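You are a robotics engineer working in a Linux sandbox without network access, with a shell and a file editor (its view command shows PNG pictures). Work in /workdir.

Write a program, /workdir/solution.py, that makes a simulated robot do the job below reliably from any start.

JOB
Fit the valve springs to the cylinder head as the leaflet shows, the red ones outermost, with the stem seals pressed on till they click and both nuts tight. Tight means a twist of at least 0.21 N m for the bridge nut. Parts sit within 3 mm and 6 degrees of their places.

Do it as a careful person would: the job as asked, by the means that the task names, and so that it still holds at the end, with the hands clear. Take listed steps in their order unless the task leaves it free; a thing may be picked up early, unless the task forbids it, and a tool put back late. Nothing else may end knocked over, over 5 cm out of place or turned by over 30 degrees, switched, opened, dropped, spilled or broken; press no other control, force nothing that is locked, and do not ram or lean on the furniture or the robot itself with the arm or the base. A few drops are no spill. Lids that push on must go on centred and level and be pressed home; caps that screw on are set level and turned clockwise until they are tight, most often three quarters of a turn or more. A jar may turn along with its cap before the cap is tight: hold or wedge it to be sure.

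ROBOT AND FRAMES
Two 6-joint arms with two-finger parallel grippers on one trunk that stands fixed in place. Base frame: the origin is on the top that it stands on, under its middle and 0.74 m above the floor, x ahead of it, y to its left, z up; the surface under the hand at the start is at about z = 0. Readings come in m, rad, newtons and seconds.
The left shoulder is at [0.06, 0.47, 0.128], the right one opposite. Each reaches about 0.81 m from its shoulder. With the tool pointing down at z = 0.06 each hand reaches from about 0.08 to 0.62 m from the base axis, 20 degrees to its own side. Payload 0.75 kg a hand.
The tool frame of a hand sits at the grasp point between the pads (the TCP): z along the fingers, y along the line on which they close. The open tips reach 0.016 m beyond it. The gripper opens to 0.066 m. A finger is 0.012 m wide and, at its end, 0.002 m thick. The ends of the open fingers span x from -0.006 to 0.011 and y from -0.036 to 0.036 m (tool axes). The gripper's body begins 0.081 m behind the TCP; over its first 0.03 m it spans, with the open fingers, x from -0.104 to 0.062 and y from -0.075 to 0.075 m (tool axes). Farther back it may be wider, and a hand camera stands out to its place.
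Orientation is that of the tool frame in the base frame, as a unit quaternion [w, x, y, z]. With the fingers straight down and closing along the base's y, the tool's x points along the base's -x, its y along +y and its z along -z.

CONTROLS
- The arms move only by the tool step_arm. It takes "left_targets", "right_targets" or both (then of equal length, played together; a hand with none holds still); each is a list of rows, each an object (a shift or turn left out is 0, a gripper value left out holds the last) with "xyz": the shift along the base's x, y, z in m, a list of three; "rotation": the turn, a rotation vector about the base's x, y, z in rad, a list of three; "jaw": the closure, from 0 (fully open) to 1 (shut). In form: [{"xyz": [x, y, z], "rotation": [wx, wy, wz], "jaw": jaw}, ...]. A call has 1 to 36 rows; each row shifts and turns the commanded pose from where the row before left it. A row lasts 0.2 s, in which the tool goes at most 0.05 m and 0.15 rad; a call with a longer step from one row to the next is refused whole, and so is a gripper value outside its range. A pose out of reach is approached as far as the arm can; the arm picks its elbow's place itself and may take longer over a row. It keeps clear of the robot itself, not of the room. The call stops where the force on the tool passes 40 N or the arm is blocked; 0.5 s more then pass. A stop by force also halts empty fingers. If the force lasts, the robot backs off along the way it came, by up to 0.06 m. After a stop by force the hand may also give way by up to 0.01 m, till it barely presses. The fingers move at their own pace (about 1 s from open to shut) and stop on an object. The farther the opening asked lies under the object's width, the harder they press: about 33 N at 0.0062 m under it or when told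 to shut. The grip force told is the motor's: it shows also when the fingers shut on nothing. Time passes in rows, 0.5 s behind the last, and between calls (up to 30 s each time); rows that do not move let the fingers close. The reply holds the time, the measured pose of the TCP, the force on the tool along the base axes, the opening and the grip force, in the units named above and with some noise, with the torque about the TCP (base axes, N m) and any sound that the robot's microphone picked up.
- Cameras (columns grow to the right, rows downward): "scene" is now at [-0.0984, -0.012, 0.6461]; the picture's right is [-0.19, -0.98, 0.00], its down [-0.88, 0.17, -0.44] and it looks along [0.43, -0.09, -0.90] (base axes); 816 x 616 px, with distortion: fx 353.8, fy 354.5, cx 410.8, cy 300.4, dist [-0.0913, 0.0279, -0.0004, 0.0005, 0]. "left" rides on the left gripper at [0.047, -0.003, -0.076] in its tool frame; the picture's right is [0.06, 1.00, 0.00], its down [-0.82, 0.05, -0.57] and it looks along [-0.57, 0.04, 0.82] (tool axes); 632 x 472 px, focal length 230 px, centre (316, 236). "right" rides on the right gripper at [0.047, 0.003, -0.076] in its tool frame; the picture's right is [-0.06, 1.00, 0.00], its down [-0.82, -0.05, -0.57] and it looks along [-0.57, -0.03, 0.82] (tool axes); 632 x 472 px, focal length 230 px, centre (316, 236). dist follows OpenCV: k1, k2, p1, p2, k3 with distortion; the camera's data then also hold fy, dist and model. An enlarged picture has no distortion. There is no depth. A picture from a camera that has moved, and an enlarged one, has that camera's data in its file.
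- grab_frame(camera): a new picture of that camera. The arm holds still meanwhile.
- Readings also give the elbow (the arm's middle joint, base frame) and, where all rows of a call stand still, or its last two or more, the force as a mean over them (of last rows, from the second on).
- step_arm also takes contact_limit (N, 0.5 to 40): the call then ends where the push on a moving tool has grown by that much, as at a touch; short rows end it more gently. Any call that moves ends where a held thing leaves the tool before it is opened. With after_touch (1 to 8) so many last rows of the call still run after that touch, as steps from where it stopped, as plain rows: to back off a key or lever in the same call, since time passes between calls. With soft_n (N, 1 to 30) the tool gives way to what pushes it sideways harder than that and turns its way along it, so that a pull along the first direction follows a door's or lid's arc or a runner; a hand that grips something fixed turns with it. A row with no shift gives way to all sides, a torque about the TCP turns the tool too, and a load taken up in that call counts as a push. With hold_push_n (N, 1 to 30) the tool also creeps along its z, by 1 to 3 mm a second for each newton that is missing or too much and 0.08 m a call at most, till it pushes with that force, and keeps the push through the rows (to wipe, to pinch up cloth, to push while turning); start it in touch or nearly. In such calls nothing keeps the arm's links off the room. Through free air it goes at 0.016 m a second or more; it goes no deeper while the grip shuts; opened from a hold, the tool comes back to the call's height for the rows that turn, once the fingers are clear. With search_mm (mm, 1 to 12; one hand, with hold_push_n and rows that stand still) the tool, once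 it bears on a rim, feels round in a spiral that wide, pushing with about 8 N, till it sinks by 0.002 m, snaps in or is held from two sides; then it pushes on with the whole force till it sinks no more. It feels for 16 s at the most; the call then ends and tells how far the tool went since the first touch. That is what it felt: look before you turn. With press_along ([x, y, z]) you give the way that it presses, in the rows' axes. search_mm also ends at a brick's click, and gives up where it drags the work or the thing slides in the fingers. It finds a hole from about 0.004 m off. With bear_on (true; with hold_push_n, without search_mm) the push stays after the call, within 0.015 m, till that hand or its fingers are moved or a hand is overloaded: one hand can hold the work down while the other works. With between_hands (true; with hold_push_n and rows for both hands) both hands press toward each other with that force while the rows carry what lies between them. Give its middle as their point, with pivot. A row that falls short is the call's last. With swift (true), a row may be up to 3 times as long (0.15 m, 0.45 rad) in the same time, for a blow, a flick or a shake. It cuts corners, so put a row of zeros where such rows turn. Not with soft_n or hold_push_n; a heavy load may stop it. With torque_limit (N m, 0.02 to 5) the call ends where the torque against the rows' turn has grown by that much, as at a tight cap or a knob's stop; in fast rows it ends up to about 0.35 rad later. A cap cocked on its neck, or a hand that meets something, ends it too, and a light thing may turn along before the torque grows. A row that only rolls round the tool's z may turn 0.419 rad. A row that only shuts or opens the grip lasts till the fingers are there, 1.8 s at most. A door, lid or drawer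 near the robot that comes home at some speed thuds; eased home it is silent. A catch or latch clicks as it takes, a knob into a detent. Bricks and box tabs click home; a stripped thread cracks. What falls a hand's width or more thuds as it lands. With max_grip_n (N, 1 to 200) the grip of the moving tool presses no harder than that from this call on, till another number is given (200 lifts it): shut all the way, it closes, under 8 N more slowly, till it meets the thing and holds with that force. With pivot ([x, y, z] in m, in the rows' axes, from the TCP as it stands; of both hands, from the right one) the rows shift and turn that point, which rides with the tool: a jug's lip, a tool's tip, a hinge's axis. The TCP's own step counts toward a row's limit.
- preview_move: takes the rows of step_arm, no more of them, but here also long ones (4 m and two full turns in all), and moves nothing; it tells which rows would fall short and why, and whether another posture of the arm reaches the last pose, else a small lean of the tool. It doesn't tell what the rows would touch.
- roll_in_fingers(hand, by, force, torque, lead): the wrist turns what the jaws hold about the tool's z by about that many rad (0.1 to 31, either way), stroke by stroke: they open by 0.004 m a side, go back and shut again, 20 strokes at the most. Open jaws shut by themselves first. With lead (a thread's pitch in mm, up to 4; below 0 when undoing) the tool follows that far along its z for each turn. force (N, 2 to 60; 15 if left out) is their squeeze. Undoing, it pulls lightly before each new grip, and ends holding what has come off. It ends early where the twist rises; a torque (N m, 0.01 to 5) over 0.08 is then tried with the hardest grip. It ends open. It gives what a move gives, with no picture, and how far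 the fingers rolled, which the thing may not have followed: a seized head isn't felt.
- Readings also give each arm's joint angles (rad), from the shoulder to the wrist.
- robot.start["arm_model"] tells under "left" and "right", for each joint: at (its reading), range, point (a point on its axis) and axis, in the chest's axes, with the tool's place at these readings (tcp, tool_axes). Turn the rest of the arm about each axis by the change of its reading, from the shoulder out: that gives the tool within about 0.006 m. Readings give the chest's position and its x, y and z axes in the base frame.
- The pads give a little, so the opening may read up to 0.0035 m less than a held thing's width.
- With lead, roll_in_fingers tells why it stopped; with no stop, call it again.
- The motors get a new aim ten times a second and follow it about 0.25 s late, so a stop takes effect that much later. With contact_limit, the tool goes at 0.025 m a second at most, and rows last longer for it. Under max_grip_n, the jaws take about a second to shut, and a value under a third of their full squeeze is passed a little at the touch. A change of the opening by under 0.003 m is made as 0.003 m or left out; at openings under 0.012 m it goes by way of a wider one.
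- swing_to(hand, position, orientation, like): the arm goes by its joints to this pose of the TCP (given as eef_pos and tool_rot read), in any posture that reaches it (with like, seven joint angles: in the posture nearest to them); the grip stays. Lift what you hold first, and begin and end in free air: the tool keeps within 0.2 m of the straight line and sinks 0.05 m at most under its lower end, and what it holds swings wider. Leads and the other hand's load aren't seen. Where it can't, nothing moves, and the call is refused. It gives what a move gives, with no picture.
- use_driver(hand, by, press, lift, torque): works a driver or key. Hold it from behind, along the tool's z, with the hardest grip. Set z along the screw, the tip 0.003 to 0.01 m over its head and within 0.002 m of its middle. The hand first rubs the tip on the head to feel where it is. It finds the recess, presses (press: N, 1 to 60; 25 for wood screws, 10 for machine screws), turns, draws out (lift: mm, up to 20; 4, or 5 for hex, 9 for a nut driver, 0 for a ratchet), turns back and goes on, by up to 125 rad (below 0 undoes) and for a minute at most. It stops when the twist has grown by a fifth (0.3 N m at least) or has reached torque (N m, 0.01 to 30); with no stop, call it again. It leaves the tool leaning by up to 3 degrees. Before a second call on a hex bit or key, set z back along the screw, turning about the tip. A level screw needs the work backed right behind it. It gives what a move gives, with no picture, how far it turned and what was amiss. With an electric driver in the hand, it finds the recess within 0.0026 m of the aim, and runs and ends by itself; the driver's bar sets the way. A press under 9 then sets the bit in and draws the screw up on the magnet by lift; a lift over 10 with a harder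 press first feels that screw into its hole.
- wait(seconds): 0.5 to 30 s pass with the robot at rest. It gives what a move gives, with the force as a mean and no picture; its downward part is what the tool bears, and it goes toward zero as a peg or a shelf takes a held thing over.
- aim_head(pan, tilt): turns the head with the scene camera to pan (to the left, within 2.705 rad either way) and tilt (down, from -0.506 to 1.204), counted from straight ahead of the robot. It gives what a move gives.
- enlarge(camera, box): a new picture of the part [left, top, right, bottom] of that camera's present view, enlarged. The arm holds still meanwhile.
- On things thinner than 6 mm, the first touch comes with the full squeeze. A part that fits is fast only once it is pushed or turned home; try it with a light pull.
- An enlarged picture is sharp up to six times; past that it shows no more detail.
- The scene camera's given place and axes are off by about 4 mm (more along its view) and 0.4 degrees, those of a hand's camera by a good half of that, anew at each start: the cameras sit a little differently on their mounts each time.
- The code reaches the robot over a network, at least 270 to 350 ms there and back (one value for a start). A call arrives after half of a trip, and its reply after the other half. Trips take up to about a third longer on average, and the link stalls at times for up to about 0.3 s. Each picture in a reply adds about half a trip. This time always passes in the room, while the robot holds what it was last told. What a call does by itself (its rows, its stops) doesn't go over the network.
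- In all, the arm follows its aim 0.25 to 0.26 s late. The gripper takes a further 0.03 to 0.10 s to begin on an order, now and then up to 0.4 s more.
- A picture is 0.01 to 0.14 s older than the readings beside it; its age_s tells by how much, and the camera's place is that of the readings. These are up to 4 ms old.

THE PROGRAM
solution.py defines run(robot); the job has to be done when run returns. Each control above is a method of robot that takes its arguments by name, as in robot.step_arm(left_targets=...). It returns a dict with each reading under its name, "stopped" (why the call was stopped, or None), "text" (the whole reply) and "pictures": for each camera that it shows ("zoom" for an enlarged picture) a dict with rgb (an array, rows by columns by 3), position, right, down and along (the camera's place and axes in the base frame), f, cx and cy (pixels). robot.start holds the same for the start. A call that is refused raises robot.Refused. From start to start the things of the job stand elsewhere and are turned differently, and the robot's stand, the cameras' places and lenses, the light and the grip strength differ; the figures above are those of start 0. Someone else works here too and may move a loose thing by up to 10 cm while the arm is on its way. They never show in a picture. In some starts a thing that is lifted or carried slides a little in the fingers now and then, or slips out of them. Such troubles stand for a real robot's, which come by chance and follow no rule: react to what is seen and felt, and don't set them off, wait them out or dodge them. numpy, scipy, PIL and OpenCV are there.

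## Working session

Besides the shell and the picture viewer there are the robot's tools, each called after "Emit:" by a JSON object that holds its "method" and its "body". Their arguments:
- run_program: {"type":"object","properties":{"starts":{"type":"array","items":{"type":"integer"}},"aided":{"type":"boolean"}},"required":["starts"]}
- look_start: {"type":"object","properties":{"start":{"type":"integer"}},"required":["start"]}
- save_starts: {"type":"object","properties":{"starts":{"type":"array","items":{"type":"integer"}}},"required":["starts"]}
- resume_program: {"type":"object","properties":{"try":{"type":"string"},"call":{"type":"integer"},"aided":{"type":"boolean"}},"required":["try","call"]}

Start 0 reads:
clock: 0.0
left_eef_pos: [0.301, 0.337, 0.3634]
left_tool_rot: [-0.007, 0.002, 1.0, 0.004]
left_wrist_force: [-0.3, 0.0, -0.1]
left_torque: [-0.02, 0.0, -0.01]
left_grip_width: 0.066
left_grip_force: 0.0
left_joint angles: [0.504, -0.169, 0.0, 1.295, 0.0, 2.035, 0.501]
left_elbow: [0.0669, 0.4657, 0.4341]
right_eef_pos: [0.2857, -0.0255, 0.2356]
right_tool_rot: [-0.005, -0.004, 1.0, -0.01]
right_wrist_force: [0.9, -0.2, -0.7]
right_torque: [-0.02, -0.01, -0.01]
right_grip_width: 0.066
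right_grip_force: 0.0
right_joint angles: [1.101, 0.597, 0.0, 0.66, 0.002, 1.908, 1.091]
right_elbow: [0.159, -0.276, 0.3429]
chest position: [0.0, -0.0, 0.1279]
chest axes: [[1.0, -0.0004, 0.0], [0.0004, 1.0, 0.0], [0.0, 0.0, 1.0]]
head pan, tilt: [-0.194, 1.114]
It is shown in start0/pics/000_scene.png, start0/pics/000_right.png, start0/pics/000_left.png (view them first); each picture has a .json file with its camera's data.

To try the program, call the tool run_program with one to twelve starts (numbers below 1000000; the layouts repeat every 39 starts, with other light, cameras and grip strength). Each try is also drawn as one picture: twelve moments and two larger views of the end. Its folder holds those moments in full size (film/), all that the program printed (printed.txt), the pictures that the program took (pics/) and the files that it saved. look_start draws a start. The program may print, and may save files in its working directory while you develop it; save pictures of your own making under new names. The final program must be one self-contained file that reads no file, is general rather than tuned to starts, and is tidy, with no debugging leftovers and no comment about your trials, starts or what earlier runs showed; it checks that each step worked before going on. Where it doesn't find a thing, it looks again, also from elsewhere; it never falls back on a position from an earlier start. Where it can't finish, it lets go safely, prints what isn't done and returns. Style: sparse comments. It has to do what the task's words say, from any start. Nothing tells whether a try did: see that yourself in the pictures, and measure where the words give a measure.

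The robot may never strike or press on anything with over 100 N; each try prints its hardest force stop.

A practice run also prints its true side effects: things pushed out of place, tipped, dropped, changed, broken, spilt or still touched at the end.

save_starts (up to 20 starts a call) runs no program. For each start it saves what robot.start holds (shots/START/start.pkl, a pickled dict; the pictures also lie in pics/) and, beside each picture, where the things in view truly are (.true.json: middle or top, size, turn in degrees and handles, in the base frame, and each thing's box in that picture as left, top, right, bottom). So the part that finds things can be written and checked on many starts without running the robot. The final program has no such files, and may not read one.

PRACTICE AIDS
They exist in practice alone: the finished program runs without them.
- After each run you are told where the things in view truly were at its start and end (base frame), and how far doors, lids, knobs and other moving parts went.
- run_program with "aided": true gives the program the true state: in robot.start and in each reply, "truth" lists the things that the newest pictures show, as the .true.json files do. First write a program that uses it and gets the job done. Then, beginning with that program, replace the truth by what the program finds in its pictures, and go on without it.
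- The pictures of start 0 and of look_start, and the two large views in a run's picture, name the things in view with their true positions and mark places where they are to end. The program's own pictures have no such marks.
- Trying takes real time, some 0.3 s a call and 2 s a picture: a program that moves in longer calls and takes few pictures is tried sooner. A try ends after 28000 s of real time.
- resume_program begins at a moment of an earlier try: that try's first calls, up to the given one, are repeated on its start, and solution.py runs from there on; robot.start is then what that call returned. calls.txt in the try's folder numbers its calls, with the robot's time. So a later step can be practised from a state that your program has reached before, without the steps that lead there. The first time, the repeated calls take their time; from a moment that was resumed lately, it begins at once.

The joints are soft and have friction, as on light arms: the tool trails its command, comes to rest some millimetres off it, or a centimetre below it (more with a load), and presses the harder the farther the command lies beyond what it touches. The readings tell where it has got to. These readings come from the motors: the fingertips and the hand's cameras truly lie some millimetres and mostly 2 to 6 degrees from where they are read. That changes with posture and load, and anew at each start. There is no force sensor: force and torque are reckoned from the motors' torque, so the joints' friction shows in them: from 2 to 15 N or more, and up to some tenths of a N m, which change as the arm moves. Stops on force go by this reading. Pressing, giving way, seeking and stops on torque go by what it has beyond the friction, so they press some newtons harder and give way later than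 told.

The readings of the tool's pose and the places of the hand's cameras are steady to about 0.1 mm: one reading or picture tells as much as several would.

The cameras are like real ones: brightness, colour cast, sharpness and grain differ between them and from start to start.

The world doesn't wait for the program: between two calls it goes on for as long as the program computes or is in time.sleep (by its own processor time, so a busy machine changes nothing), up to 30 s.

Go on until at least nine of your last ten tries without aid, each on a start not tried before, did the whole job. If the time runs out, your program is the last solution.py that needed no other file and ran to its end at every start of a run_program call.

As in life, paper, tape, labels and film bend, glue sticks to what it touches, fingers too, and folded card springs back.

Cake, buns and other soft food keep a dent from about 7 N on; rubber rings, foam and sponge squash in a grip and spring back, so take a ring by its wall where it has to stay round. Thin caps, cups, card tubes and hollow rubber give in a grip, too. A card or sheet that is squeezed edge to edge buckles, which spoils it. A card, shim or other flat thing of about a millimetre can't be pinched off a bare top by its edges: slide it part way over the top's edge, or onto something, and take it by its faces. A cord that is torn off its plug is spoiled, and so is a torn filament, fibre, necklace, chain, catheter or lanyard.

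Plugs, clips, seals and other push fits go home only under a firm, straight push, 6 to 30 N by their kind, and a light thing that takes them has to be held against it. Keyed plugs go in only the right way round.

```bash
cd /workdir; ls -laR . | head -50; nproc; free -g; python3 -c "import cv2, scipy, numpy; print(cv2.__version__, scipy.__version__, numpy.__version__)"; pip list 2>/dev/null
```

```text
.:
total 16
drwxr-xr-x  4 agent agent 4096 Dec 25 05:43 .
drwxr-xr-x 22 root  root  4096 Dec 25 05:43 ..
drwxr-xr-x  2 agent agent 4096 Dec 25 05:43 pics
drwxr-xr-x  3 agent agent 4096 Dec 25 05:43 start0

./pics:
total 8
drwxr-xr-x 2 agent agent 4096 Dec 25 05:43 .
drwxr-xr-x 4 agent agent 4096 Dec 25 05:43 ..

./start0:
total 12
drwxr-xr-x 3 agent agent 4096 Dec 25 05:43 .
drwxr-xr-x 4 agent agent 4096 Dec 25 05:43 ..
drwxr-xr-x 2 agent agent 4096 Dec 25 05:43 pics

./start0/pics:
total 1536
drwxr-xr-x 2 agent agent   4096 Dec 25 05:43 .
drwxr-xr-x 3 agent agent   4096 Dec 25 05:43 ..
-rw-r--r-- 1 agent agent    195 Jan  1  1970 000_left.json
-rw-r--r-- 1 agent agent 451247 Jan  1  1970 000_left.png
-rw-r--r-- 1 agent agent    200 Jan  1  1970 000_right.json
-rw-r--r-- 1 agent agent 447858 Jan  1  1970 000_right.png
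-rw-r--r-- 1 agent agent    278 Jan  1  1970 000_scene.json
-rw-r--r-- 1 agent agent 645799 Jan  1  1970 000_scene.png
2
               total        used        free      shared  buff/cache   available
Mem:               3           0           3           0           0           3
Swap:              0           0           0
4.12.0 1.16.1 2.3.5
```

View /workdir/start0/pics/000_scene.png

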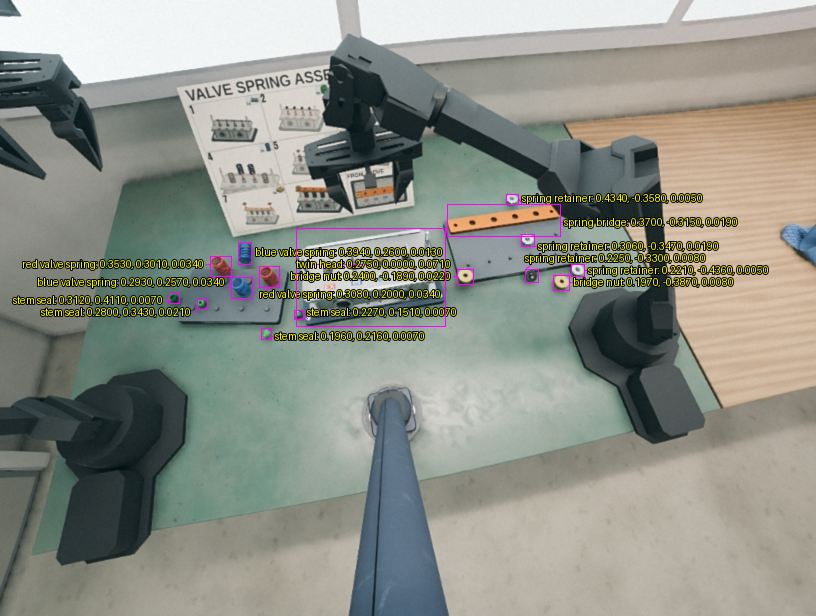

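View /workdir/start0/pics/000_right.png

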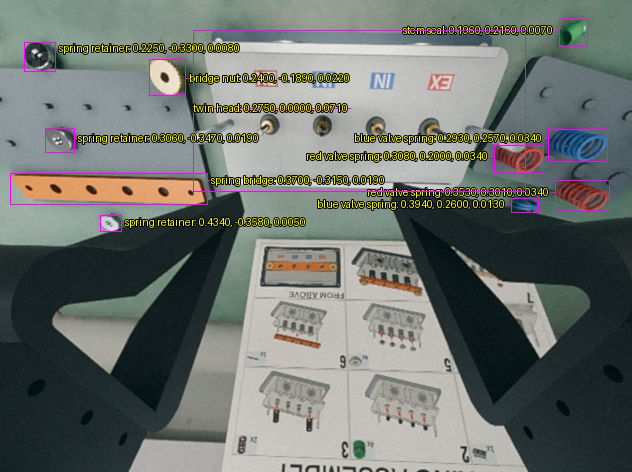

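View /workdir/start0/pics/000_left.png

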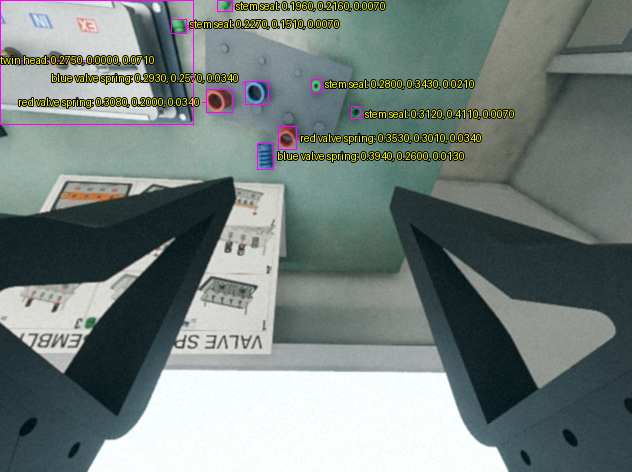

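Emit:
{"method": "save_starts", "body": {"starts": [0,1,2,3,4,5,6,7,8,9,10,11,12,13,14,15,16,17,18,19]}}

```text
shots/0: start.pkl, pics/000_scene.true.json, pics/000_right.true.json, pics/000_left.true.json
shots/1: start.pkl, pics/000_scene.true.json, pics/000_right.true.json, pics/000_left.true.json
shots/2: start.pkl, pics/000_scene.true.json, pics/000_right.true.json, pics/000_left.true.json
shots/3: start.pkl, pics/000_scene.true.json, pics/000_right.true.json, pics/000_left.true.json
shots/4: start.pkl, pics/000_scene.true.json, pics/000_right.true.json, pics/000_left.true.json
shots/5: start.pkl, pics/000_scene.true.json, pics/000_right.true.json, pics/000_left.true.json
shots/6: start.pkl, pics/000_scene.true.json, pics/000_right.true.json, pics/000_left.true.json
shots/7: start.pkl, pics/000_scene.true.json, pics/000_right.true.json, pics/000_left.true.json
shots/8: start.pkl, pics/000_scene.true.json, pics/000_right.true.json, pics/000_left.true.json
shots/9: start.pkl, pics/000_scene.true.json, pics/000_right.true.json, pics/000_left.true.json
shots/10: start.pkl, pics/000_scene.true.json, pics/000_right.true.json, pics/000_left.true.json
shots/11: start.pkl, pics/000_scene.true.json, pics/000_right.true.json, pics/000_left.true.json
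shots/12: start.pkl, pics/000_scene.true.json, pics/000_right.true.json, pics/000_left.true.json
shots/13: start.pkl, pics/000_scene.true.json, pics/000_right.true.json, pics/000_left.true.json
shots/14: start.pkl, pics/000_scene.true.json, pics/000_right.true.json, pics/000_left.true.json
shots/15: start.pkl, pics/000_scene.true.json, pics/000_right.true.json, pics/000_left.true.json
shots/16: start.pkl, pics/000_scene.true.json, pics/000_right.true.json, pics/000_left.true.json
shots/17: start.pkl, pics/000_scene.true.json, pics/000_right.true.json, pics/000_left.true.json
shots/18: start.pkl, pics/000_scene.true.json, pics/000_right.true.json, pics/000_left.true.json
shots/19: start.pkl, pics/000_scene.true.json, pics/000_right.true.json, pics/000_left.true.json
```

```bash
cd /workdir; cat start0/pics/*.json; echo; ls -R shots | head -40; cat shots/0/pics/*scene.true.json
```

```text
{"position": [0.255, 0.3334, 0.4402], "right": [-0.0561, 0.9984, 0.009], "down": [0.8261, 0.0413, 0.562], "along": [0.5607, 0.0389, -0.8271], "f": 230.3, "cx": 316.0, "cy": 236.0, "age_s": 0.019}{"position": [0.2395, -0.0226, 0.3115], "right": [0.0505, 0.9985, -0.021], "down": [0.8241, -0.0298, 0.5656], "along": [0.5641, -0.0459, -0.8244], "f": 230.3, "cx": 316.0, "cy": 236.0, "age_s": 0.034}{"position": [-0.0984, -0.012, 0.6461], "right": [-0.193, -0.9812, 0.0], "down": [-0.8804, 0.1731, -0.4415], "along": [0.4332, -0.0852, -0.8973], "f": 353.8, "cx": 410.8, "cy": 300.4, "fy": 354.5, "dist": [-0.0913, 0.0279, -0.0004, 0.0005, 0], "model": "radial", "age_s": 0.035}
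shots:
0
1
10
11
12
13
14
15
16
17
18
19
2
3
4
5
6
7
8
9

shots/0:
pics
start.pkl

shots/0/pics:
000_left.json
000_left.png
000_left.true.json
000_right.json
000_right.png
000_right.true.json
000_scene.json
000_scene.png
000_scene.true.json

shots/1:
pics
start.pkl
{"time_s": 0.0, "things": [{"name": "red valve spring", "centre": [0.353, 0.301, 0.034], "size": [0.026, 0.026, 0.04], "yaw": 160.0, "tilt": 0, "foot_top_z": [0.014, 0.054], "box": [210, 256, 231, 276]}, {"name": "spring retainer", "centre": [0.306, -0.347, 0.019], "size": [0.027, 0.027, 0.01], "yaw": -149.0, "tilt": 0, "foot_top_z": [0.014, 0.024], "box": [521, 234, 534, 246]}, {"name": "blue valve spring", "centre": [0.293, 0.257, 0.034], "size": [0.026, 0.026, 0.04], "yaw": 153.0, "tilt": 0, "foot_top_z": [0.014, 0.054], "box": [231, 277, 252, 298]}, {"name": "spring retainer", "centre": [0.225, -0.33, 0.008], "size": [0.027, 0.027, 0.01], "yaw": 178.0, "tilt": 31, "foot_top_z": [-0.003, 0.02], "box": [525, 269, 538, 282]}, {"name": "blue valve spring", "centre": [0.394, 0.26, 0.013], "size": [0.026, 0.026, 0.04], "yaw": 91.0, "tilt": 90, "foot_top_z": [-0.001, 0.027], "box": [238, 242, 251, 264]}, {"name": "spring retainer", "centre": [0.221, -0.436, 0.005], "size": [0.027, 0.027, 0.01], "yaw": -91.0, "tilt": 0, "foot_top_z": [0.0, 0.01], "box": [571, 264, 584, 276]}, {"name": "red valve spring", "centre": [0.308, 0.2, 0.034], "size": [0.026, 0.026, 0.04], "yaw": -101.0, "tilt": 0, "foot_top_z": [0.014, 0.054], "box": [259, 266, 279, 287]}, {"name": "spring retainer", "centre": [0.434, -0.358, 0.005], "size": [0.027, 0.027, 0.01], "yaw": -41.0, "tilt": 0, "foot_top_z": [0.0, 0.01], "box": [506, 194, 518, 204]}, {"name": "spring bridge", "centre": [0.37, -0.315, 0.019], "size": [0.256, 0.034, 0.01], "yaw":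 -90.0, "tilt": 0, "foot_top_z": [0.014, 0.024], "box": [447, 204, 560, 236]}, {"name": "stem seal", "centre": [0.227, 0.151, 0.007], "size": [0.016, 0.015, 0.013], "yaw": 96.0, "tilt": 90, "foot_top_z": [-0.003, 0.018], "box": [294, 310, 303, 319]}, {"name": "stem seal", "centre": [0.28, 0.343, 0.021], "size": [0.016, 0.015, 0.013], "yaw": 0.0, "tilt": 0, "foot_top_z": [0.014, 0.027], "box": [197, 299, 207, 309]}, {"name": "stem seal", "centre": [0.312, 0.411, 0.007], "size": [0.016, 0.015, 0.013], "yaw": -84.0, "tilt": 180, "foot_top_z": [0.0, 0.013], "box": [169, 293, 179, 303]}, {"name": "stem seal", "centre": [0.196, 0.216, 0.007], "size": [0.016, 0.015, 0.013], "yaw": 39.0, "tilt": 90, "foot_top_z": [-0.002, 0.017], "box": [261, 328, 271, 339]}, {"name": "bridge nut", "centre": [0.24, -0.189, 0.022], "size": [0.03, 0.03, 0.015], "yaw": -25.0, "tilt": 0, "foot_top_z": [0.014, 0.029], "box": [457, 269, 473, 284]}, {"name": "bridge nut", "centre": [0.197, -0.387, 0.008], "size": [0.03, 0.03, 0.015], "yaw": 21.0, "tilt": 0, "foot_top_z": [0.0, 0.015], "box": [553, 275, 569, 290]}, {"name": "twin head", "centre": [0.275, 0.0, 0.071], "size": [0.28, 0.15, 0.141], "yaw": -90.0, "tilt": 0, "foot_top_z": [0.0, 0.141], "box": [296, 228, 445, 326]}]}
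```

Emit:
{"method": "save_starts", "body": {"starts": [20,21,22,23,24,25,26,27,28,29,30,31,32,33,34,35,36,37,38,39]}}

```text
shots/20: start.pkl, pics/000_scene.true.json, pics/000_right.true.json, pics/000_left.true.json
shots/21: start.pkl, pics/000_scene.true.json, pics/000_right.true.json, pics/000_left.true.json
shots/22: start.pkl, pics/000_scene.true.json, pics/000_right.true.json, pics/000_left.true.json
shots/23: start.pkl, pics/000_scene.true.json, pics/000_right.true.json, pics/000_left.true.json
shots/24: start.pkl, pics/000_scene.true.json, pics/000_right.true.json, pics/000_left.true.json
shots/25: start.pkl, pics/000_scene.true.json, pics/000_right.true.json, pics/000_left.true.json
shots/26: start.pkl, pics/000_scene.true.json, pics/000_right.true.json, pics/000_left.true.json
shots/27: start.pkl, pics/000_scene.true.json, pics/000_right.true.json, pics/000_left.true.json
shots/28: start.pkl, pics/000_scene.true.json, pics/000_right.true.json, pics/000_left.true.json
shots/29: start.pkl, pics/000_scene.true.json, pics/000_right.true.json, pics/000_left.true.json
shots/30: start.pkl, pics/000_scene.true.json, pics/000_right.true.json, pics/000_left.true.json
shots/31: start.pkl, pics/000_scene.true.json, pics/000_right.true.json, pics/000_left.true.json
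shots/32: start.pkl, pics/000_scene.true.json, pics/000_right.true.json, pics/000_left.true.json
shots/33: start.pkl, pics/000_scene.true.json, pics/000_right.true.json, pics/000_left.true.json
shots/34: start.pkl, pics/000_scene.true.json, pics/000_right.true.json, pics/000_left.true.json
shots/35: start.pkl, pics/000_scene.true.json, pics/000_right.true.json, pics/000_left.true.json
shots/36: start.pkl, pics/000_scene.true.json, pics/000_right.true.json, pics/000_left.true.json
shots/37: start.pkl, pics/000_scene.true.json, pics/000_right.true.json, pics/000_left.true.json
shots/38: start.pkl, pics/000_scene.true.json, pics/000_right.true.json, pics/000_left.true.json
shots/39: start.pkl, pics/000_scene.true.json, pics/000_right.true.json, pics/000_left.true.json
```

```bash
cd /workdir; python3 -c "
import pickle,pprint
s=pickle.load(open('shots/0/start.pkl','rb'))
for k,v in s.items():
    if k=='pictures':
        for c,p in v.items(): print(c,{a:(b if a!='rgb' else b.shape) for a,b in p.items()})
    else: print(k, repr(v))
"
python3 - <<'E'
import json,glob
for s in range(20):
    T={}
    for c in ['scene','left','right']:
        for t in json.load(open(f'/workdir/shots/{s}/pics/000_{c}.true.json'))['things']:
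            T[(t['name'],tuple(t['centre']))]=t
    print('---',s,len(T))
    for k in sorted(T):
        t=T[k]; print('  ',t['name'],t['centre'],t['yaw'],t['tilt'], t['size'] if t['name'] in('twin head','spring bridge') or 'head' in t['name'] else '', {a:b for a,b in t.items() if a not in ('name','centre','yaw','tilt','size','box','foot_top_z')} or '')
E
```

```text
stopped None
text 'clock: 0.0\nleft_eef_pos: [0.301, 0.337, 0.3634]\nleft_tool_rot: [-0.007, 0.002, 1.0, 0.004]\nleft_wrist_force: [-0.3, 0.0, -0.1]\nleft_torque: [-0.02, 0.0, -0.01]\nleft_grip_width: 0.066\nleft_grip_force: 0.0\nleft_joint angles: [0.504, -0.169, 0.0, 1.295, 0.0, 2.035, 0.501]\nleft_elbow: [0.0669, 0.4657, 0.4341]\nright_eef_pos: [0.2857, -0.0255, 0.2356]\nright_tool_rot: [-0.005, -0.004, 1.0, -0.01]\nright_wrist_force: [0.9, -0.2, -0.7]\nright_torque: [-0.02, -0.01, -0.01]\nright_grip_width: 0.066\nright_grip_force: 0.0\nright_joint angles: [1.101, 0.597, 0.0, 0.66, 0.002, 1.908, 1.091]\nright_elbow: [0.159, -0.276, 0.3429]\nchest position: [0.0, -0.0, 0.1279]\nchest axes: [[1.0, -0.0004, 0.0], [0.0004, 1.0, 0.0], [0.0, 0.0, 1.0]]\nhead pan, tilt: [-0.194, 1.114]'
clock 0.0
left_eef_pos [0.301, 0.337, 0.3634]
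left_tool_rot [-0.007, 0.002, 1.0, 0.004]
left_wrist_force [-0.3, 0.0, -0.1]
left_torque [-0.02, 0.0, -0.01]
left_grip_width 0.066
left_grip_force 0.0
left_joint angles [0.504, -0.169, 0.0, 1.295, 0.0, 2.035, 0.501]
left_elbow [0.0669, 0.4657, 0.4341]
right_eef_pos [0.2857, -0.0255, 0.2356]
right_tool_rot [-0.005, -0.004, 1.0, -0.01]
right_wrist_force [0.9, -0.2, -0.7]
right_torque [-0.02, -0.01, -0.01]
right_grip_width 0.066
right_grip_force 0.0
right_joint angles [1.101, 0.597, 0.0, 0.66, 0.002, 1.908, 1.091]
right_elbow [0.159, -0.276, 0.3429]
chest position [0.0, -0.0, 0.1279]
chest axes [[1.0, -0.0004, 0.0], [0.0004, 1.0, 0.0], [0.0, 0.0, 1.0]]
head pan, tilt [-0.194, 1.114]
scene {'position': array([-0.0984, -0.012 ,  0.6461]), 'right': array([-0.193 , -0.9812,  0.    ]), 'down': array([-0.8804,  0.1731, -0.4415]), 'along': array([ 0.4332, -0.0852, -0.8973]), 'f': 353.8, 'cx': 410.8, 'cy': 300.4, 'fy': 354.5, 'dist': array([-0.0913,  0.0279, -0.0004,  0.0005,  0.    ]), 'model': 'radial', 'age_s': 0.035, 'rgb': (616, 816, 3)}
right {'position': array([ 0.2395, -0.0226,  0.3115]), 'right': array([ 0.0505,  0.9985, -0.021 ]), 'down': array([ 0.8241, -0.0298,  0.5656]), 'along': array([ 0.5641, -0.0459, -0.8244]), 'f': 230.3, 'cx': 316.0, 'cy': 236.0, 'age_s': 0.034, 'rgb': (472, 632, 3)}
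left {'position': array([0.255 , 0.3334, 0.4402]), 'right': array([-0.0561,  0.9984,  0.009 ]), 'down': array([0.8261, 0.0413, 0.562 ]), 'along': array([ 0.5607,  0.0389, -0.8271]), 'f': 230.3, 'cx': 316.0, 'cy': 236.0, 'age_s': 0.019, 'rgb': (472, 632, 3)}
arm_model {'left': {'at': [0.50423, -0.17, 0.0, 1.29486, -0.00052, 2.03488, 0.50073], 'range': [[-3.05433, 3.05433], [-1.81514, 1.22173], [0.0, 0.0], [0.03491, 3.10669], [-3.05433, 3.05433], [-1.8326, 2.19911], [-3.05433, 3.05433]], 'point': [[0.06, 0.47, -0.048], [0.06, 0.47, 0.0], [0.06, 0.47, 0.0], [0.0669, 0.4662, 0.3058], [0.2249, 0.379, 0.3921], [0.3039, 0.3354, 0.4352], [0.3023, 0.3364, 0.3305]], 'axis': [[0.0, 0.0, -1.0], [0.4831, 0.8756, 0.0], [0.0, 0.0, 0.0], [0.4831, 0.8756, 0.0], [-0.7899, 0.4359, -0.4314], [0.4829, 0.8757, 0.0005], [0.0155, -0.0091, 0.9998]], 'slides': [False, False, False, False, False, False, False], 'tcp': [0.3009, 0.3372, 0.2355], 'tool_axes': [[-0.9999, 0.0024, 0.0148], [0.0025, 1.0, 0.0091], [-0.0148, 0.0091, -0.9999]]}, 'right': {'at': [1.1006, 0.59708, 0.0, 0.65973, 0.00157, 1.90799, 1.09031], 'range': [[-3.05433, 3.05433], [-1.81514, 1.22173], [0.0, 0.0], [0.03491, 3.10669], [-3.05433, 3.05433], [-1.8326, 2.19911], [-3.05433, 3.05433]], 'point': [[0.06, -0.47, -0.048], [0.06, -0.47, 0.0], [0.06, -0.47, 0.0], [0.1587, -0.2757, 0.2147], [0.2449, -0.1062, 0.2765], [0.288, -0.0214, 0.3073], [0.2867, -0.0235, 0.2026]], 'axis': [[0.0, 0.0, 1.0], [-0.8915, 0.453, 0.0], [0.0, 0.0, 0.0], [-0.8915, 0.453, 0.0], [0.4308, 0.8479, 0.3089], [-0.8917, 0.4526, 0.0015], [-0.0118, -0.0199, -0.9997]], 'slides': [False, False, False, False, False, False, False], 'tcp': [0.2857, -0.0254, 0.1077], 'tool_axes': [[-0.9999, -0.0099, 0.0112], [-0.0101, 0.9998, -0.0198], [-0.011, -0.0199, -0.9997]]}}
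--- 0 16
   blue valve spring [0.293, 0.257, 0.034] 153.0 0  
   blue valve spring [0.394, 0.26, 0.013] 91.0 90  
   bridge nut [0.197, -0.387, 0.008] 21.0 0  
   bridge nut [0.24, -0.189, 0.022] -25.0 0  
   red valve spring [0.308, 0.2, 0.034] -101.0 0  
   red valve spring [0.353, 0.301, 0.034] 160.0 0  
   spring bridge [0.37, -0.315, 0.019] -90.0 0 [0.256, 0.034, 0.01] 
   spring retainer [0.221, -0.436, 0.005] -91.0 0  
   spring retainer [0.225, -0.33, 0.008] 178.0 31  
   spring retainer [0.306, -0.347, 0.019] -149.0 0  
   spring retainer [0.434, -0.358, 0.005] -41.0 0  
   stem seal [0.196, 0.216, 0.007] 39.0 90  
   stem seal [0.227, 0.151, 0.007] 96.0 90  
   stem seal [0.28, 0.343, 0.021] 0.0 0  
   stem seal [0.312, 0.411, 0.007] -84.0 180  
   twin head [0.275, 0.0, 0.071] -90.0 0 [0.28, 0.15, 0.141] 
--- 1 16
   blue valve spring [0.289, 0.195, 0.034] 177.0 0  
   blue valve spring [0.356, 0.183, 0.034] -107.0 0  
   bridge nut [0.253, -0.504, 0.008] -17.0 0  
   bridge nut [0.363, -0.441, 0.022] 130.0 0  
   red valve spring [0.344, 0.134, 0.034] 1.0 0  
   red valve spring [0.426, 0.19, 0.013] -90.0 90  
   spring bridge [0.424, -0.335, 0.019] -90.0 0 [0.256, 0.034, 0.01] 
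   spring retainer [0.29, -0.316, 0.019] 171.0 0  
   spring retainer [0.302, -0.472, 0.019] -23.0 0  
   spring retainer [0.368, -0.219, 0.008] -65.0 28  
   spring retainer [0.478, -0.315, 0.005] 137.0 0  
   stem seal [0.268, 0.311, 0.007] 12.0 0  
   stem seal [0.307, 0.101, 0.007] -104.0 90  
   stem seal [0.33, 0.268, 0.021] 100.0 0  
   stem seal [0.405, 0.145, 0.007] -50.0 0  
   twin head [0.325, -0.05, 0.071] -90.0 0 [0.28, 0.15, 0.141] 
--- 2 16
   blue valve spring [0.265, 0.2, 0.02] -66.0 0  
   blue valve spring [0.287, 0.372, 0.013] 174.0 90  
   bridge nut [0.274, -0.46, 0.014] -116.0 61  
   bridge nut [0.483, -0.296, 0.008] -83.0 0  
   red valve spring [0.296, 0.107, 0.019] -126.0 68  
   red valve spring [0.427, 0.182, 0.013] -97.0 90  
   spring bridge [0.451, -0.493, 0.015] -98.0 41 [0.256, 0.034, 0.01] 
   spring retainer [0.273, -0.29, 0.008] 62.0 31  
   spring retainer [0.301, -0.36, 0.019] -159.0 0  
   spring retainer [0.357, -0.329, 0.019] -130.0 0  
   spring retainer [0.372, -0.391, 0.019] -163.0 0  
   stem seal [0.335, 0.179, 0.021] -153.0 0  
   stem seal [0.337, 0.275, 0.021] 45.0 0  
   stem seal [0.348, 0.312, 0.021] 147.0 0  
   stem seal [0.376, 0.126, 0.007] 9.0 0  
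   twin head [0.325, -0.05, 0.071] -90.0 0 [0.28, 0.15, 0.141] 
--- 3 16
   blue valve spring [0.32, 0.264, 0.034] -90.0 0  
   blue valve spring [0.397, 0.292, 0.013] 91.0 90  
   bridge nut [0.207, -0.456, 0.008] -95.0 0  
   bridge nut [0.326, -0.371, 0.022] 12.0 0  
   red valve spring [0.243, 0.155, 0.019] -9.0 67  
   red valve spring [0.318, 0.171, 0.02] -116.0 0  
   retainer board [0.315, -0.315, 0.011] -90.0 0  
   spring bridge [0.411, -0.369, 0.015] -78.0 14 [0.256, 0.034, 0.01] 
   spring retainer [0.226, -0.248, 0.008] 123.0 32  
   spring retainer [0.258, -0.438, 0.019] 143.0 0  
   spring retainer [0.316, -0.239, 0.019] 107.0 0  
   spring retainer [0.417, -0.17, 0.005] -18.0 0  
   stem seal [0.217, 0.41, 0.007] 112.0 0  
   stem seal [0.223, 0.266, 0.007] 96.0 90  
   stem seal [0.267, 0.296, 0.021] 63.0 0  
   stem seal [0.347, 0.374, 0.021] 14.0 0  
--- 4 16
   blue valve spring [0.354, 0.294, 0.034] 27.0 0  
   blue valve spring [0.357, 0.205, 0.019] 126.0 67  
   bridge nut [0.249, -0.385, 0.008] 2.0 0  
   bridge nut [0.366, -0.274, 0.022] -109.0 0  
   red valve spring [0.381, 0.367, 0.034] -87.0 0  
   red valve spring [0.406, 0.215, 0.013] 173.0 90  
   retainer board [0.365, -0.265, 0.011] -90.0 0  
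   spring bridge [0.479, -0.354, 0.016] -4.0 5 [0.256, 0.034, 0.01] 
   spring retainer [0.29, -0.364, 0.019] -91.0 0  
   spring retainer [0.328, -0.41, 0.008] 144.0 32  
   spring retainer [0.453, -0.13, 0.011] -97.0 60  
   spring retainer [0.469, -0.178, 0.005] -6.0 0  
   stem seal [0.27, 0.342, 0.007] -13.0 180  
   stem seal [0.28, 0.452, 0.007] 42.0 0  
   stem seal [0.314, 0.271, 0.021] -56.0 0  
   stem seal [0.398, 0.412, 0.021] -155.0 0  
--- 5 16
   blue valve spring [0.191, 0.253, 0.013] -83.0 90  
   blue valve spring [0.3, 0.34, 0.034] -73.0 0  
   bridge nut [0.223, -0.402, 0.01] -108.0 28  
   bridge nut [0.331, -0.295, 0.022] -85.0 0  
   red valve spring [0.332, 0.137, 0.034] -47.0 0  
   red valve spring [0.342, 0.273, 0.034] 158.0 0  
   spring bridge [0.425, -0.453, 0.016] -172.0 5 [0.256, 0.034, 0.01] 
   spring retainer [0.22, -0.341, 0.005] -10.0 0  
   spring retainer [0.38, -0.263, 0.019] -51.0 0  
   spring retainer [0.428, -0.334, 0.005] -154.0 0  
   spring retainer [0.431, -0.261, 0.005] 152.0 0  
   stem seal [0.209, 0.334, 0.007] 165.0 180  
   stem seal [0.264, 0.238, 0.021] 178.0 0  
   stem seal [0.354, 0.359, 0.007] -156.0 0  
   stem seal [0.36, 0.189, 0.007] -158.0 0  
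   twin head [0.275, -0.05, 0.071] -90.0 0 [0.28, 0.15, 0.141] 
--- 6 16
   blue valve spring [0.185, 0.142, 0.013] 104.0 90  
   blue valve spring [0.313, 0.185, 0.034] -11.0 0  
   bridge nut [0.203, -0.452, 0.008] -178.0 0  
   bridge nut [0.332, -0.288, 0.022] 153.0 0  
   red valve spring [0.191, 0.276, 0.013] 93.0 90  
   red valve spring [0.346, 0.12, 0.02] 9.0 0  
   retainer board [0.326, -0.358, 0.011] -87.0 0  
   spring bridge [0.415, -0.372, 0.017] 84.0 17 [0.256, 0.034, 0.01] 
   spring retainer [0.23, -0.362, 0.005] -47.0 0  
   spring retainer [0.265, -0.508, 0.009] -134.0 37  
   spring retainer [0.278, -0.267, 0.019] 121.0 0  
   spring retainer [0.325, -0.34, 0.019] 176.0 0  
   stem seal [0.257, 0.201, 0.021] 135.0 0  
   stem seal [0.34, 0.241, 0.021] 162.0 0  
   stem seal [0.354, 0.357, 0.007] 53.0 0  
   stem seal [0.359, 0.29, 0.007] 114.0 0  
--- 7 16
   blue valve spring [0.346, 0.377, 0.013] 5.0 90  
   blue valve spring [0.406, 0.357, 0.02] 163.0 0  
   bridge nut [0.287, -0.38, 0.022] -112.0 0  
   bridge nut [0.481, -0.261, 0.008] -18.0 0  
   red valve spring [0.386, 0.121, 0.02] -27.0 0  
   red valve spring [0.427, 0.314, 0.013] 94.0 90  
   spring bridge [0.416, -0.457, 0.019] -85.0 0 [0.256, 0.034, 0.01] 
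   spring retainer [0.251, -0.504, 0.005] 120.0 0  
   spring retainer [0.265, -0.308, 0.005] 20.0 0  
   spring retainer [0.338, -0.351, 0.019] 78.0 0  
   spring retainer [0.359, -0.422, 0.019] -110.0 0  
   stem seal [0.3, 0.191, 0.021] -10.0 0  
   stem seal [0.353, 0.168, 0.021] 163.0 0  
   stem seal [0.408, 0.188, 0.007] -86.0 92  
   stem seal [0.413, 0.163, 0.007] -152.0 0  
   twin head [0.325, -0.05, 0.071] -90.0 0 [0.28, 0.15, 0.141] 
--- 8 16
   blue valve spring [0.178, 0.114, 0.013] -21.0 90  
   blue valve spring [0.188, 0.301, 0.034] -127.0 0  
   bridge nut [0.226, -0.485, 0.022] 154.0 0  
   bridge nut [0.369, -0.45, 0.008] -1.0 0  
   red valve spring [0.27, 0.162, 0.034] -90.0 0  
   red valve spring [0.314, 0.162, 0.02] 61.0 0  
   spring bridge [0.32, -0.365, 0.019] -90.0 0 [0.256, 0.034, 0.01] 
   spring retainer [0.17, -0.364, 0.005] -73.0 0  
   spring retainer [0.17, -0.308, 0.005] -173.0 0  
   spring retainer [0.243, -0.4, 0.019] 17.0 0  
   spring retainer [0.377, -0.295, 0.005] 174.0 0  
   stem seal [0.166, 0.214, 0.007] 57.0 0  
   stem seal [0.228, 0.209, 0.021] 93.0 0  
   stem seal [0.253, 0.28, 0.021] -108.0 0  
   stem seal [0.309, 0.355, 0.007] -48.0 0  
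   valve spring leaflet [0.523, -0.06, 0.133] -89.0 0  
--- 9 16
   blue valve spring [0.267, 0.295, 0.02] -15.0 0  
   blue valve spring [0.281, 0.179, 0.034] -4.0 0  
   bridge nut [0.363, -0.407, 0.022] -23.0 0  
   bridge nut [0.477, -0.282, 0.008] -31.0 0  
   red valve spring [0.374, 0.106, 0.019] 55.0 68  
   red valve spring [0.417, 0.293, 0.02] -114.0 0  
   spring bridge [0.41, -0.348, 0.019] -87.0 0 [0.256, 0.034, 0.01] 
   spring retainer [0.248, -0.332, 0.005] -89.0 0  
   spring retainer [0.276, -0.241, 0.019] 74.0 0  
   spring retainer [0.353, -0.331, 0.019] -83.0 0  
   spring retainer [0.481, -0.35, 0.005] 6.0 0  
   stem seal [0.322, 0.157, 0.021] -177.0 0  
   stem seal [0.392, 0.34, 0.021] -130.0 0  
   stem seal [0.414, 0.195, 0.007] 105.0 0  
   stem seal [0.429, 0.252, 0.007] -4.0 180  
   twin head [0.325, -0.05, 0.071] -90.0 0 [0.28, 0.15, 0.141] 
--- 10 16
   blue valve spring [0.314, 0.241, 0.02] 169.0 0  
   blue valve spring [0.336, 0.351, 0.013] -90.0 90  
   bridge nut [0.142, -0.264, 0.008] -117.0 180  
   bridge nut [0.166, -0.361, 0.015] 87.0 90  
   red valve spring [0.234, 0.204, 0.019] -159.0 66  
   red valve spring [0.315, 0.456, 0.02] 50.0 0  
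   retainer board [0.26, -0.281, 0.011] -90.0 0  
   spring bridge [0.315, -0.281, 0.019] -90.0 0 [0.256, 0.034, 0.01] 
   spring retainer [0.26, -0.267, 0.019] -35.0 0  
   spring retainer [0.371, -0.159, 0.005] 73.0 0  
   spring retainer [0.374, -0.362, 0.005] -164.0 0  
   spring retainer [0.376, -0.312, 0.005] 142.0 0  
   stem seal [0.171, 0.24, 0.007] 4.0 0  
   stem seal [0.224, 0.467, 0.007] 35.0 180  
   stem seal [0.262, 0.403, 0.021] 36.0 0  
   stem seal [0.265, 0.287, 0.021] 57.0 0  
--- 11 16
   blue valve spring [0.167, 0.294, 0.02] 118.0 0  
   blue valve spring [0.254, 0.221, 0.02] -162.0 0  
   bridge nut [0.267, -0.321, 0.022] 78.0 0  
   bridge nut [0.267, -0.257, 0.022] -166.0 0  
   red valve spring [0.238, 0.372, 0.034] 77.0 0  
   red valve spring [0.325, 0.354, 0.013] -87.0 90  
   retainer board [0.265, -0.265, 0.011] -90.0 0  
   spring bridge [0.382, -0.179, 0.016] -168.0 5 [0.256, 0.034, 0.01] 
   spring retainer [0.149, -0.327, 0.005] -153.0 0  
   spring retainer [0.169, -0.218, 0.005] 153.0 0  
   spring retainer [0.355, -0.261, 0.008] 51.0 32  
   spring retainer [0.371, -0.358, 0.005] -127.0 0  
   stem seal [0.195, 0.36, 0.021] -33.0 0  
   stem seal [0.271, 0.457, 0.007] 3.0 0  
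   stem seal [0.309, 0.422, 0.007] 167.0 0  
   stem seal [0.314, 0.275, 0.007] -112.0 0  
--- 12 16
   blue valve spring [0.314, 0.203, 0.034] -3.0 0  
   blue valve spring [0.396, 0.26, 0.02] 102.0 0  
   bridge nut [0.254, -0.436, 0.008] -37.0 0  
   bridge nut [0.36, -0.45, 0.022] -64.0 0  
   red valve spring [0.244, 0.14, 0.013] 100.0 90  
   red valve spring [0.395, 0.122, 0.02] 78.0 0  
   spring bridge [0.42, -0.365, 0.019] -90.0 0 [0.256, 0.034, 0.01] 
   spring retainer [0.351, -0.315, 0.019] -57.0 0  
   spring retainer [0.363, -0.246, 0.019] -54.0 0  
   spring retainer [0.468, -0.343, 0.005] 34.0 0  
   spring retainer [0.474, -0.463, 0.005] -145.0 0  
   stem seal [0.31, 0.293, 0.021] -173.0 0  
   stem seal [0.332, 0.103, 0.007] -80.0 180  
   stem seal [0.348, 0.23, 0.021] -79.0 0  
   stem seal [0.41, 0.221, 0.007] -45.0 180  
   twin head [0.325, -0.05, 0.071] -90.0 0 [0.28, 0.15, 0.141] 
--- 13 16
   blue valve spring [0.246, 0.321, 0.013] -91.0 90  
   blue valve spring [0.371, 0.199, 0.034] -90.0 0  
   bridge nut [0.276, -0.306, 0.014] -116.0 61  
   bridge nut [0.32, -0.498, 0.022] -143.0 0  
   red valve spring [0.327, 0.155, 0.034] 8.0 0  
   red valve spring [0.379, 0.28, 0.034] -22.0 0  
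   spring bridge [0.476, -0.422, 0.015] 64.0 8 [0.256, 0.034, 0.01] 
   spring retainer [0.268, -0.51, 0.005] 4.0 0  
   spring retainer [0.349, -0.348, 0.019] 28.0 0  
   spring retainer [0.351, -0.22, 0.008] 6.0 31  
   spring retainer [0.451, -0.258, 0.012] 109.0 70  
   stem seal [0.288, 0.124, 0.021] 139.0 0  
   stem seal [0.328, 0.338, 0.007] 118.0 0  
   stem seal [0.334, 0.271, 0.021] -71.0 0  
   stem seal [0.412, 0.159, 0.007] 84.0 90  
   twin head [0.325, -0.05, 0.071] -90.0 0 [0.28, 0.15, 0.141] 
--- 14 16
   blue valve spring [0.32, 0.322, 0.034] -113.0 0  
   blue valve spring [0.374, 0.354, 0.034] -99.0 0  
   bridge nut [0.305, -0.461, 0.011] -158.0 32  
   bridge nut [0.473, -0.192, 0.008] 178.0 0  
   red valve spring [0.329, 0.378, 0.034] -14.0 0  
   red valve spring [0.349, 0.2, 0.034] -99.0 0  
   retainer board [0.365, -0.315, 0.011] -90.0 0  
   spring bridge [0.415, -0.401, 0.019] -88.0 0 [0.256, 0.034, 0.01] 
   spring retainer [0.268, -0.183, 0.005] 156.0 0  
   spring retainer [0.273, -0.296, 0.007] 135.0 19  
   spring retainer [0.286, -0.391, 0.019] 155.0 0  
   spring retainer [0.372, -0.17, 0.008] 60.0 32  
   stem seal [0.286, 0.361, 0.021] 79.0 0  
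   stem seal [0.304, 0.232, 0.021] 40.0 0  
   stem seal [0.396, 0.231, 0.007] 47.0 0  
   stem seal [0.429, 0.355, 0.007] 160.0 180  
--- 15 16
   blue valve spring [0.247, 0.257, 0.013] -90.0 90  
   blue valve spring [0.345, 0.328, 0.034] -108.0 0  
   bridge nut [0.274, -0.317, 0.022] -72.0 0  
   bridge nut [0.343, -0.365, 0.022] 175.0 0  
   red valve spring [0.343, 0.278, 0.034] 178.0 0  
   red valve spring [0.438, 0.143, 0.013] -85.0 90  
   retainer board [0.344, -0.403, 0.011] -93.0 0  
   spring bridge [0.399, -0.406, 0.019] -93.0 0 [0.256, 0.034, 0.01] 
   spring retainer [0.252, -0.439, 0.008] -63.0 32  
   spring retainer [0.358, -0.27, 0.019] 7.0 0  
   spring retainer [0.472, -0.35, 0.005] 139.0 0  
   spring retainer [0.473, -0.277, 0.005] 114.0 0  
   stem seal [0.275, 0.356, 0.007] -99.0 0  
   stem seal [0.282, 0.175, 0.021] 126.0 0  
   stem seal [0.381, 0.253, 0.021] -61.0 0  
   stem seal [0.412, 0.357, 0.007] 22.0 0  
--- 16 16
   blue valve spring [0.314, 0.391, 0.013] -16.0 90  
   blue valve spring [0.346, 0.222, 0.034] 69.0 0  
   bridge nut [0.26, -0.375, 0.015] 98.0 90  
   bridge nut [0.347, -0.44, 0.022] 94.0 0  
   red valve spring [0.25, 0.199, 0.013] 93.0 90  
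   red valve spring [0.431, 0.169, 0.013] 102.0 90  
   spring board [0.34, 0.24, 0.01] -90.0 0  
   spring bridge [0.412, -0.363, 0.019] -95.0 0 [0.256, 0.034, 0.01] 
   spring retainer [0.248, -0.488, 0.005] -47.0 0  
   spring retainer [0.261, -0.273, 0.005] -6.0 0  
   spring retainer [0.338, -0.306, 0.019] -6.0 0  
   spring retainer [0.479, -0.453, 0.005] -176.0 0  
   stem seal [0.267, 0.263, 0.007] 65.0 0  
   stem seal [0.336, 0.266, 0.021] -33.0 0  
   stem seal [0.349, 0.32, 0.021] -18.0 0  
   stem seal [0.388, 0.304, 0.021] -139.0 0  
--- 17 16
   blue valve spring [0.167, 0.38, 0.013] 40.0 90  
   blue valve spring [0.271, 0.243, 0.034] -157.0 0  
   bridge nut [0.213, -0.45, 0.022] -90.0 0  
   bridge nut [0.38, -0.459, 0.008] -106.0 0  
   red valve spring [0.141, 0.296, 0.013] 87.0 90  
   red valve spring [0.156, 0.163, 0.013] 89.0 90  
   retainer board [0.265, -0.365, 0.011] -90.0 0  
   spring bridge [0.367, -0.399, 0.017] -2.0 5 [0.256, 0.034, 0.01] 
   spring retainer [0.168, -0.306, 0.005] -4.0 0  
   spring retainer [0.204, -0.507, 0.012] 172.0 64  
   spring retainer [0.247, -0.284, 0.019] -55.0 0  
   spring retainer [0.376, -0.258, 0.005] 5.0 0  
   stem seal [0.228, 0.207, 0.021] -86.0 0  
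   stem seal [0.229, 0.262, 0.021] -15.0 0  
   stem seal [0.23, 0.14, 0.021] 56.0 0  
   stem seal [0.331, 0.193, 0.007] -132.0 90  
--- 18 16
   blue valve spring [0.209, 0.393, 0.02] -58.0 0  
   blue valve spring [0.263, 0.249, 0.034] -41.0 0  
   bridge nut [0.172, -0.411, 0.014] 94.0 63  
   bridge nut [0.247, -0.243, 0.022] -138.0 0  
   red valve spring [0.264, 0.372, 0.034] -174.0 0  
   red valve spring [0.339, 0.213, 0.02] 25.0 0  
   spring bridge [0.317, -0.328, 0.019] -91.0 0 [0.256, 0.034, 0.01] 
   spring retainer [0.166, -0.24, 0.005] 159.0 0  
   spring retainer [0.175, -0.195, 0.008] 29.0 31  
   spring retainer [0.25, -0.421, 0.019] -120.0 3  
   spring retainer [0.38, -0.339, 0.005] -12.0 0  
   stem seal [0.206, 0.283, 0.021] 163.0 0  
   stem seal [0.216, 0.174, 0.021] 82.0 0  
   stem seal [0.278, 0.196, 0.021] 34.0 0  
   stem seal [0.303, 0.38, 0.021] 27.0 0  
   twin head [0.225, 0.0, 0.071] -90.0 0 [0.28, 0.15, 0.141] 
--- 19 16
   blue valve spring [0.328, 0.146, 0.034] -69.0 0  
   blue valve spring [0.343, 0.214, 0.034] -27.0 0  
   bridge nut [0.249, -0.501, 0.008] 156.0 0  
   bridge nut [0.262, -0.425, 0.008] -49.0 0  
   red valve spring [0.245, 0.343, 0.013] 55.0 90  
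   red valve spring [0.436, 0.16, 0.013] 88.0 90  
   spring bridge [0.42, -0.365, 0.019] -90.0 0 [0.256, 0.034, 0.01] 
   spring retainer [0.302, -0.514, 0.005] -100.0 0  
   spring retainer [0.338, -0.331, 0.019] -40.0 0  
   spring retainer [0.338, -0.277, 0.019] -83.0 0  
   spring retainer [0.478, -0.396, 0.005] -44.0 0  
   stem seal [0.25, 0.173, 0.007] 58.0 180  
   stem seal [0.271, 0.115, 0.007] 126.0 180  
   stem seal [0.282, 0.297, 0.021] 149.0 0  
   stem seal [0.382, 0.299, 0.021] 103.0 0  
   twin head [0.325, -0.05, 0.071] -90.0 0 [0.28, 0.15, 0.141] 
```

```bash
cd /workdir; cat > solution.py <<'E'
import numpy as np
def run(robot):
    s = robot.start
    p = np.array(s['right_eef_pos'])
    d = np.array([0.25,-0.40,0.33]) - p
    n = int(np.ceil(np.linalg.norm(d)/0.04))
    pl = np.array(s['left_eef_pos'])
    r = robot.step_arm(right_targets=[{'xyz': (d/n).tolist()}]*n)
    print(r['text']); print(r.keys(), r['pictures'].keys())
    r = robot.aim_head(pan=0.0, tilt=0.8)
    print(r['text']); print(r['pictures'].keys())
    r = robot.grab_frame(camera='scene')
    print(r['text'])
    for b in ([250,180,450,330],[350,180,550,330],[250,250,450,400],[350,250,550,400],[300,380,520,540]):
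        r = robot.enlarge(camera='scene', box=b)
        print(r['text'], {k:(v if k!='rgb' else v.shape) for k,v in r['pictures']['zoom'].items()})
E
```

```text
(no output)
```

Emit:
{"method": "run_program", "body": {"starts": [0], "aided": true}}

```text
start 0: the program ran to its end; ended at 7 s after 8 calls; force stops 0; side effects: none; picture: runs/003_start0/film.png
truly, at the start (base frame, m): red valve spring middle [0.353, 0.301, 0.034], turned 160.0 degrees; spring retainer middle [0.306, -0.347, 0.019], turned -149.0 degrees; blue valve spring middle [0.293, 0.257, 0.034], turned 153.0 degrees; spring retainer middle [0.225, -0.33, 0.008], turned 178.0 degrees; blue valve spring middle [0.394, 0.26, 0.013], turned 91.0 degrees; spring retainer middle [0.221, -0.436, 0.005], turned -91.0 degrees; red valve spring middle [0.308, 0.2, 0.034], turned -101.0 degrees; spring retainer middle [0.434, -0.358, 0.005], turned -41.0 degrees; spring bridge middle [0.37, -0.315, 0.019], turned -90.0 degrees; stem seal middle [0.227, 0.151, 0.007], turned 96.0 degrees; stem seal middle [0.28, 0.343, 0.021], turned 0.0 degrees; stem seal middle [0.312, 0.411, 0.007], turned -84.0 degrees; stem seal middle [0.196, 0.216, 0.007], turned 39.0 degrees; bridge nut middle [0.24, -0.189, 0.022], turned -25.0 degrees; bridge nut middle [0.197, -0.387, 0.008], turned 21.0 degrees; twin head middle [0.275, 0.0, 0.071], turned -90.0 degrees
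truly, at the end (base frame, m): red valve spring middle [0.353, 0.301, 0.034], turned 160.0 degrees; spring retainer middle [0.306, -0.347, 0.019], turned -149.0 degrees; blue valve spring middle [0.293, 0.257, 0.034], turned 153.0 degrees; spring retainer middle [0.225, -0.33, 0.008], turned 178.0 degrees; blue valve spring middle [0.394, 0.26, 0.013], turned 91.0 degrees; spring retainer middle [0.221, -0.436, 0.005], turned -91.0 degrees; red valve spring middle [0.308, 0.2, 0.034], turned -101.0 degrees; spring retainer middle [0.434, -0.358, 0.005], turned -41.0 degrees; spring bridge middle [0.37, -0.315, 0.019], turned -90.0 degrees; stem seal middle [0.227, 0.151, 0.007], turned 96.0 degrees; stem seal middle [0.28, 0.343, 0.021], turned 0.0 degrees; stem seal middle [0.312, 0.411, 0.007], turned -84.0 degrees; stem seal middle [0.196, 0.216, 0.007], turned 39.0 degrees; bridge nut middle [0.24, -0.189, 0.022], turned -25.0 degrees; bridge nut middle [0.197, -0.387, 0.008], turned 21.0 degrees; retainer board middle [0.315, -0.315, 0.011], turned -90.0 degrees
ight_elbow', "right joints allow a turn about the tool's z of", 'chest position', 'chest axes', 'head pan, tilt', 'truth', 'pictures']) dict_keys([])
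clock: 4.2
left_eef_pos: [0.3013, 0.3365, 0.3632]
left_tool_rot: [-0.006, 0.002, 1.0, 0.003]
left_wrist_force: [2.1, -0.5, 1.1]
left_torque: [0.05, -0.01, 0.01]
left_grip_width: 0.066
left_grip_force: 0.0
left_joint angles: [0.504, -0.171, 0.0, 1.295, 0.002, 2.032, 0.501]
left_elbow: [0.0669, 0.4657, 0.4341]
right_eef_pos: [0.2505, -0.3991, 0.3384]
right_tool_rot: [-0.004, -0.004, 1.0, -0.001]
right_wrist_force: [2.0, 1.4, 2.9]
right_torque: [-0.01, -0.06, -0.09]
right_grip_width: 0.066
right_grip_force: 0.0
right_joint angles: [0.354, -0.436, 0.0, 1.621, 0.002, 1.965, 0.346]
right_elbow: [-0.0081, -0.4949, 0.425]
chest position: [0.0, -0.0, 0.1279]
chest axes: [[1.0, 0.0, 0.0], [0.0, 1.0, 0.0], [0.0, 0.0, 1.0]]
head pan, tilt: [-0.002, 0.801]
dict_keys([])
taken
3.98 times; it has an f, cx and cy of its own {'position': array([-7.850e-02, -2.000e-04,  6.688e-01]), 'right': array([-0.0025, -1.    ,  0.    ]), 'down': array([-0.7181,  0.0018, -0.6959]), 'along': array([ 0.6959, -0.0018, -0.7181]), 'f': 1407.0, 'cx': 658.3, 'cy': 491.7, 'age_s': 0.044, 'rgb': (612, 816, 3)}
4.00 times; it has an f, cx and cy of its own {'position': array([-7.850e-02, -2.000e-04,  6.688e-01]), 'right': array([-0.0025, -1.    ,  0.    ]), 'down': array([-0.7181,  0.0018, -0.6959]), 'along': array([ 0.6959, -0.0018, -0.7181]), 'f': 1415.0, 'cx': 246.4, 'cy': 491.8, 'age_s': 0.017, 'rgb': (612, 816, 3)}
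3.99 times; it has an f, cx and cy of its own {'position': array([-7.850e-02, -2.000e-04,  6.688e-01]), 'right': array([-0.0025, -1.    ,  0.    ]), 'down': array([-0.7181,  0.0018, -0.6959]), 'along': array([ 0.6959, -0.0018, -0.7181]), 'f': 1410.6, 'cx': 658.3, 'cy': 204.7, 'age_s': 0.041, 'rgb': (612, 816, 3)}
4.01 times; it has an f, cx and cy of its own {'position': array([-7.850e-02, -2.000e-04,  6.688e-01]), 'right': array([-0.0025, -1.    ,  0.    ]), 'down': array([-0.7181,  0.0018, -0.6959]), 'along': array([ 0.6959, -0.0018, -0.7181]), 'f': 1418.7, 'cx': 246.3, 'cy': 204.7, 'age_s': 0.041, 'rgb': (612, 816, 3)}
3.54 times; it has an f, cx and cy of its own {'position': array([-7.850e-02, -2.000e-04,  6.688e-01]), 'right': array([-0.0025, -1.    ,  0.    ]), 'down': array([-0.7181,  0.0018, -0.6959]), 'along': array([ 0.6959, -0.0018, -0.7181]), 'f': 1252.1, 'cx': 411.5, 'cy': -279.1, 'age_s': 0.021, 'rgb': (612, 816, 3)}
```

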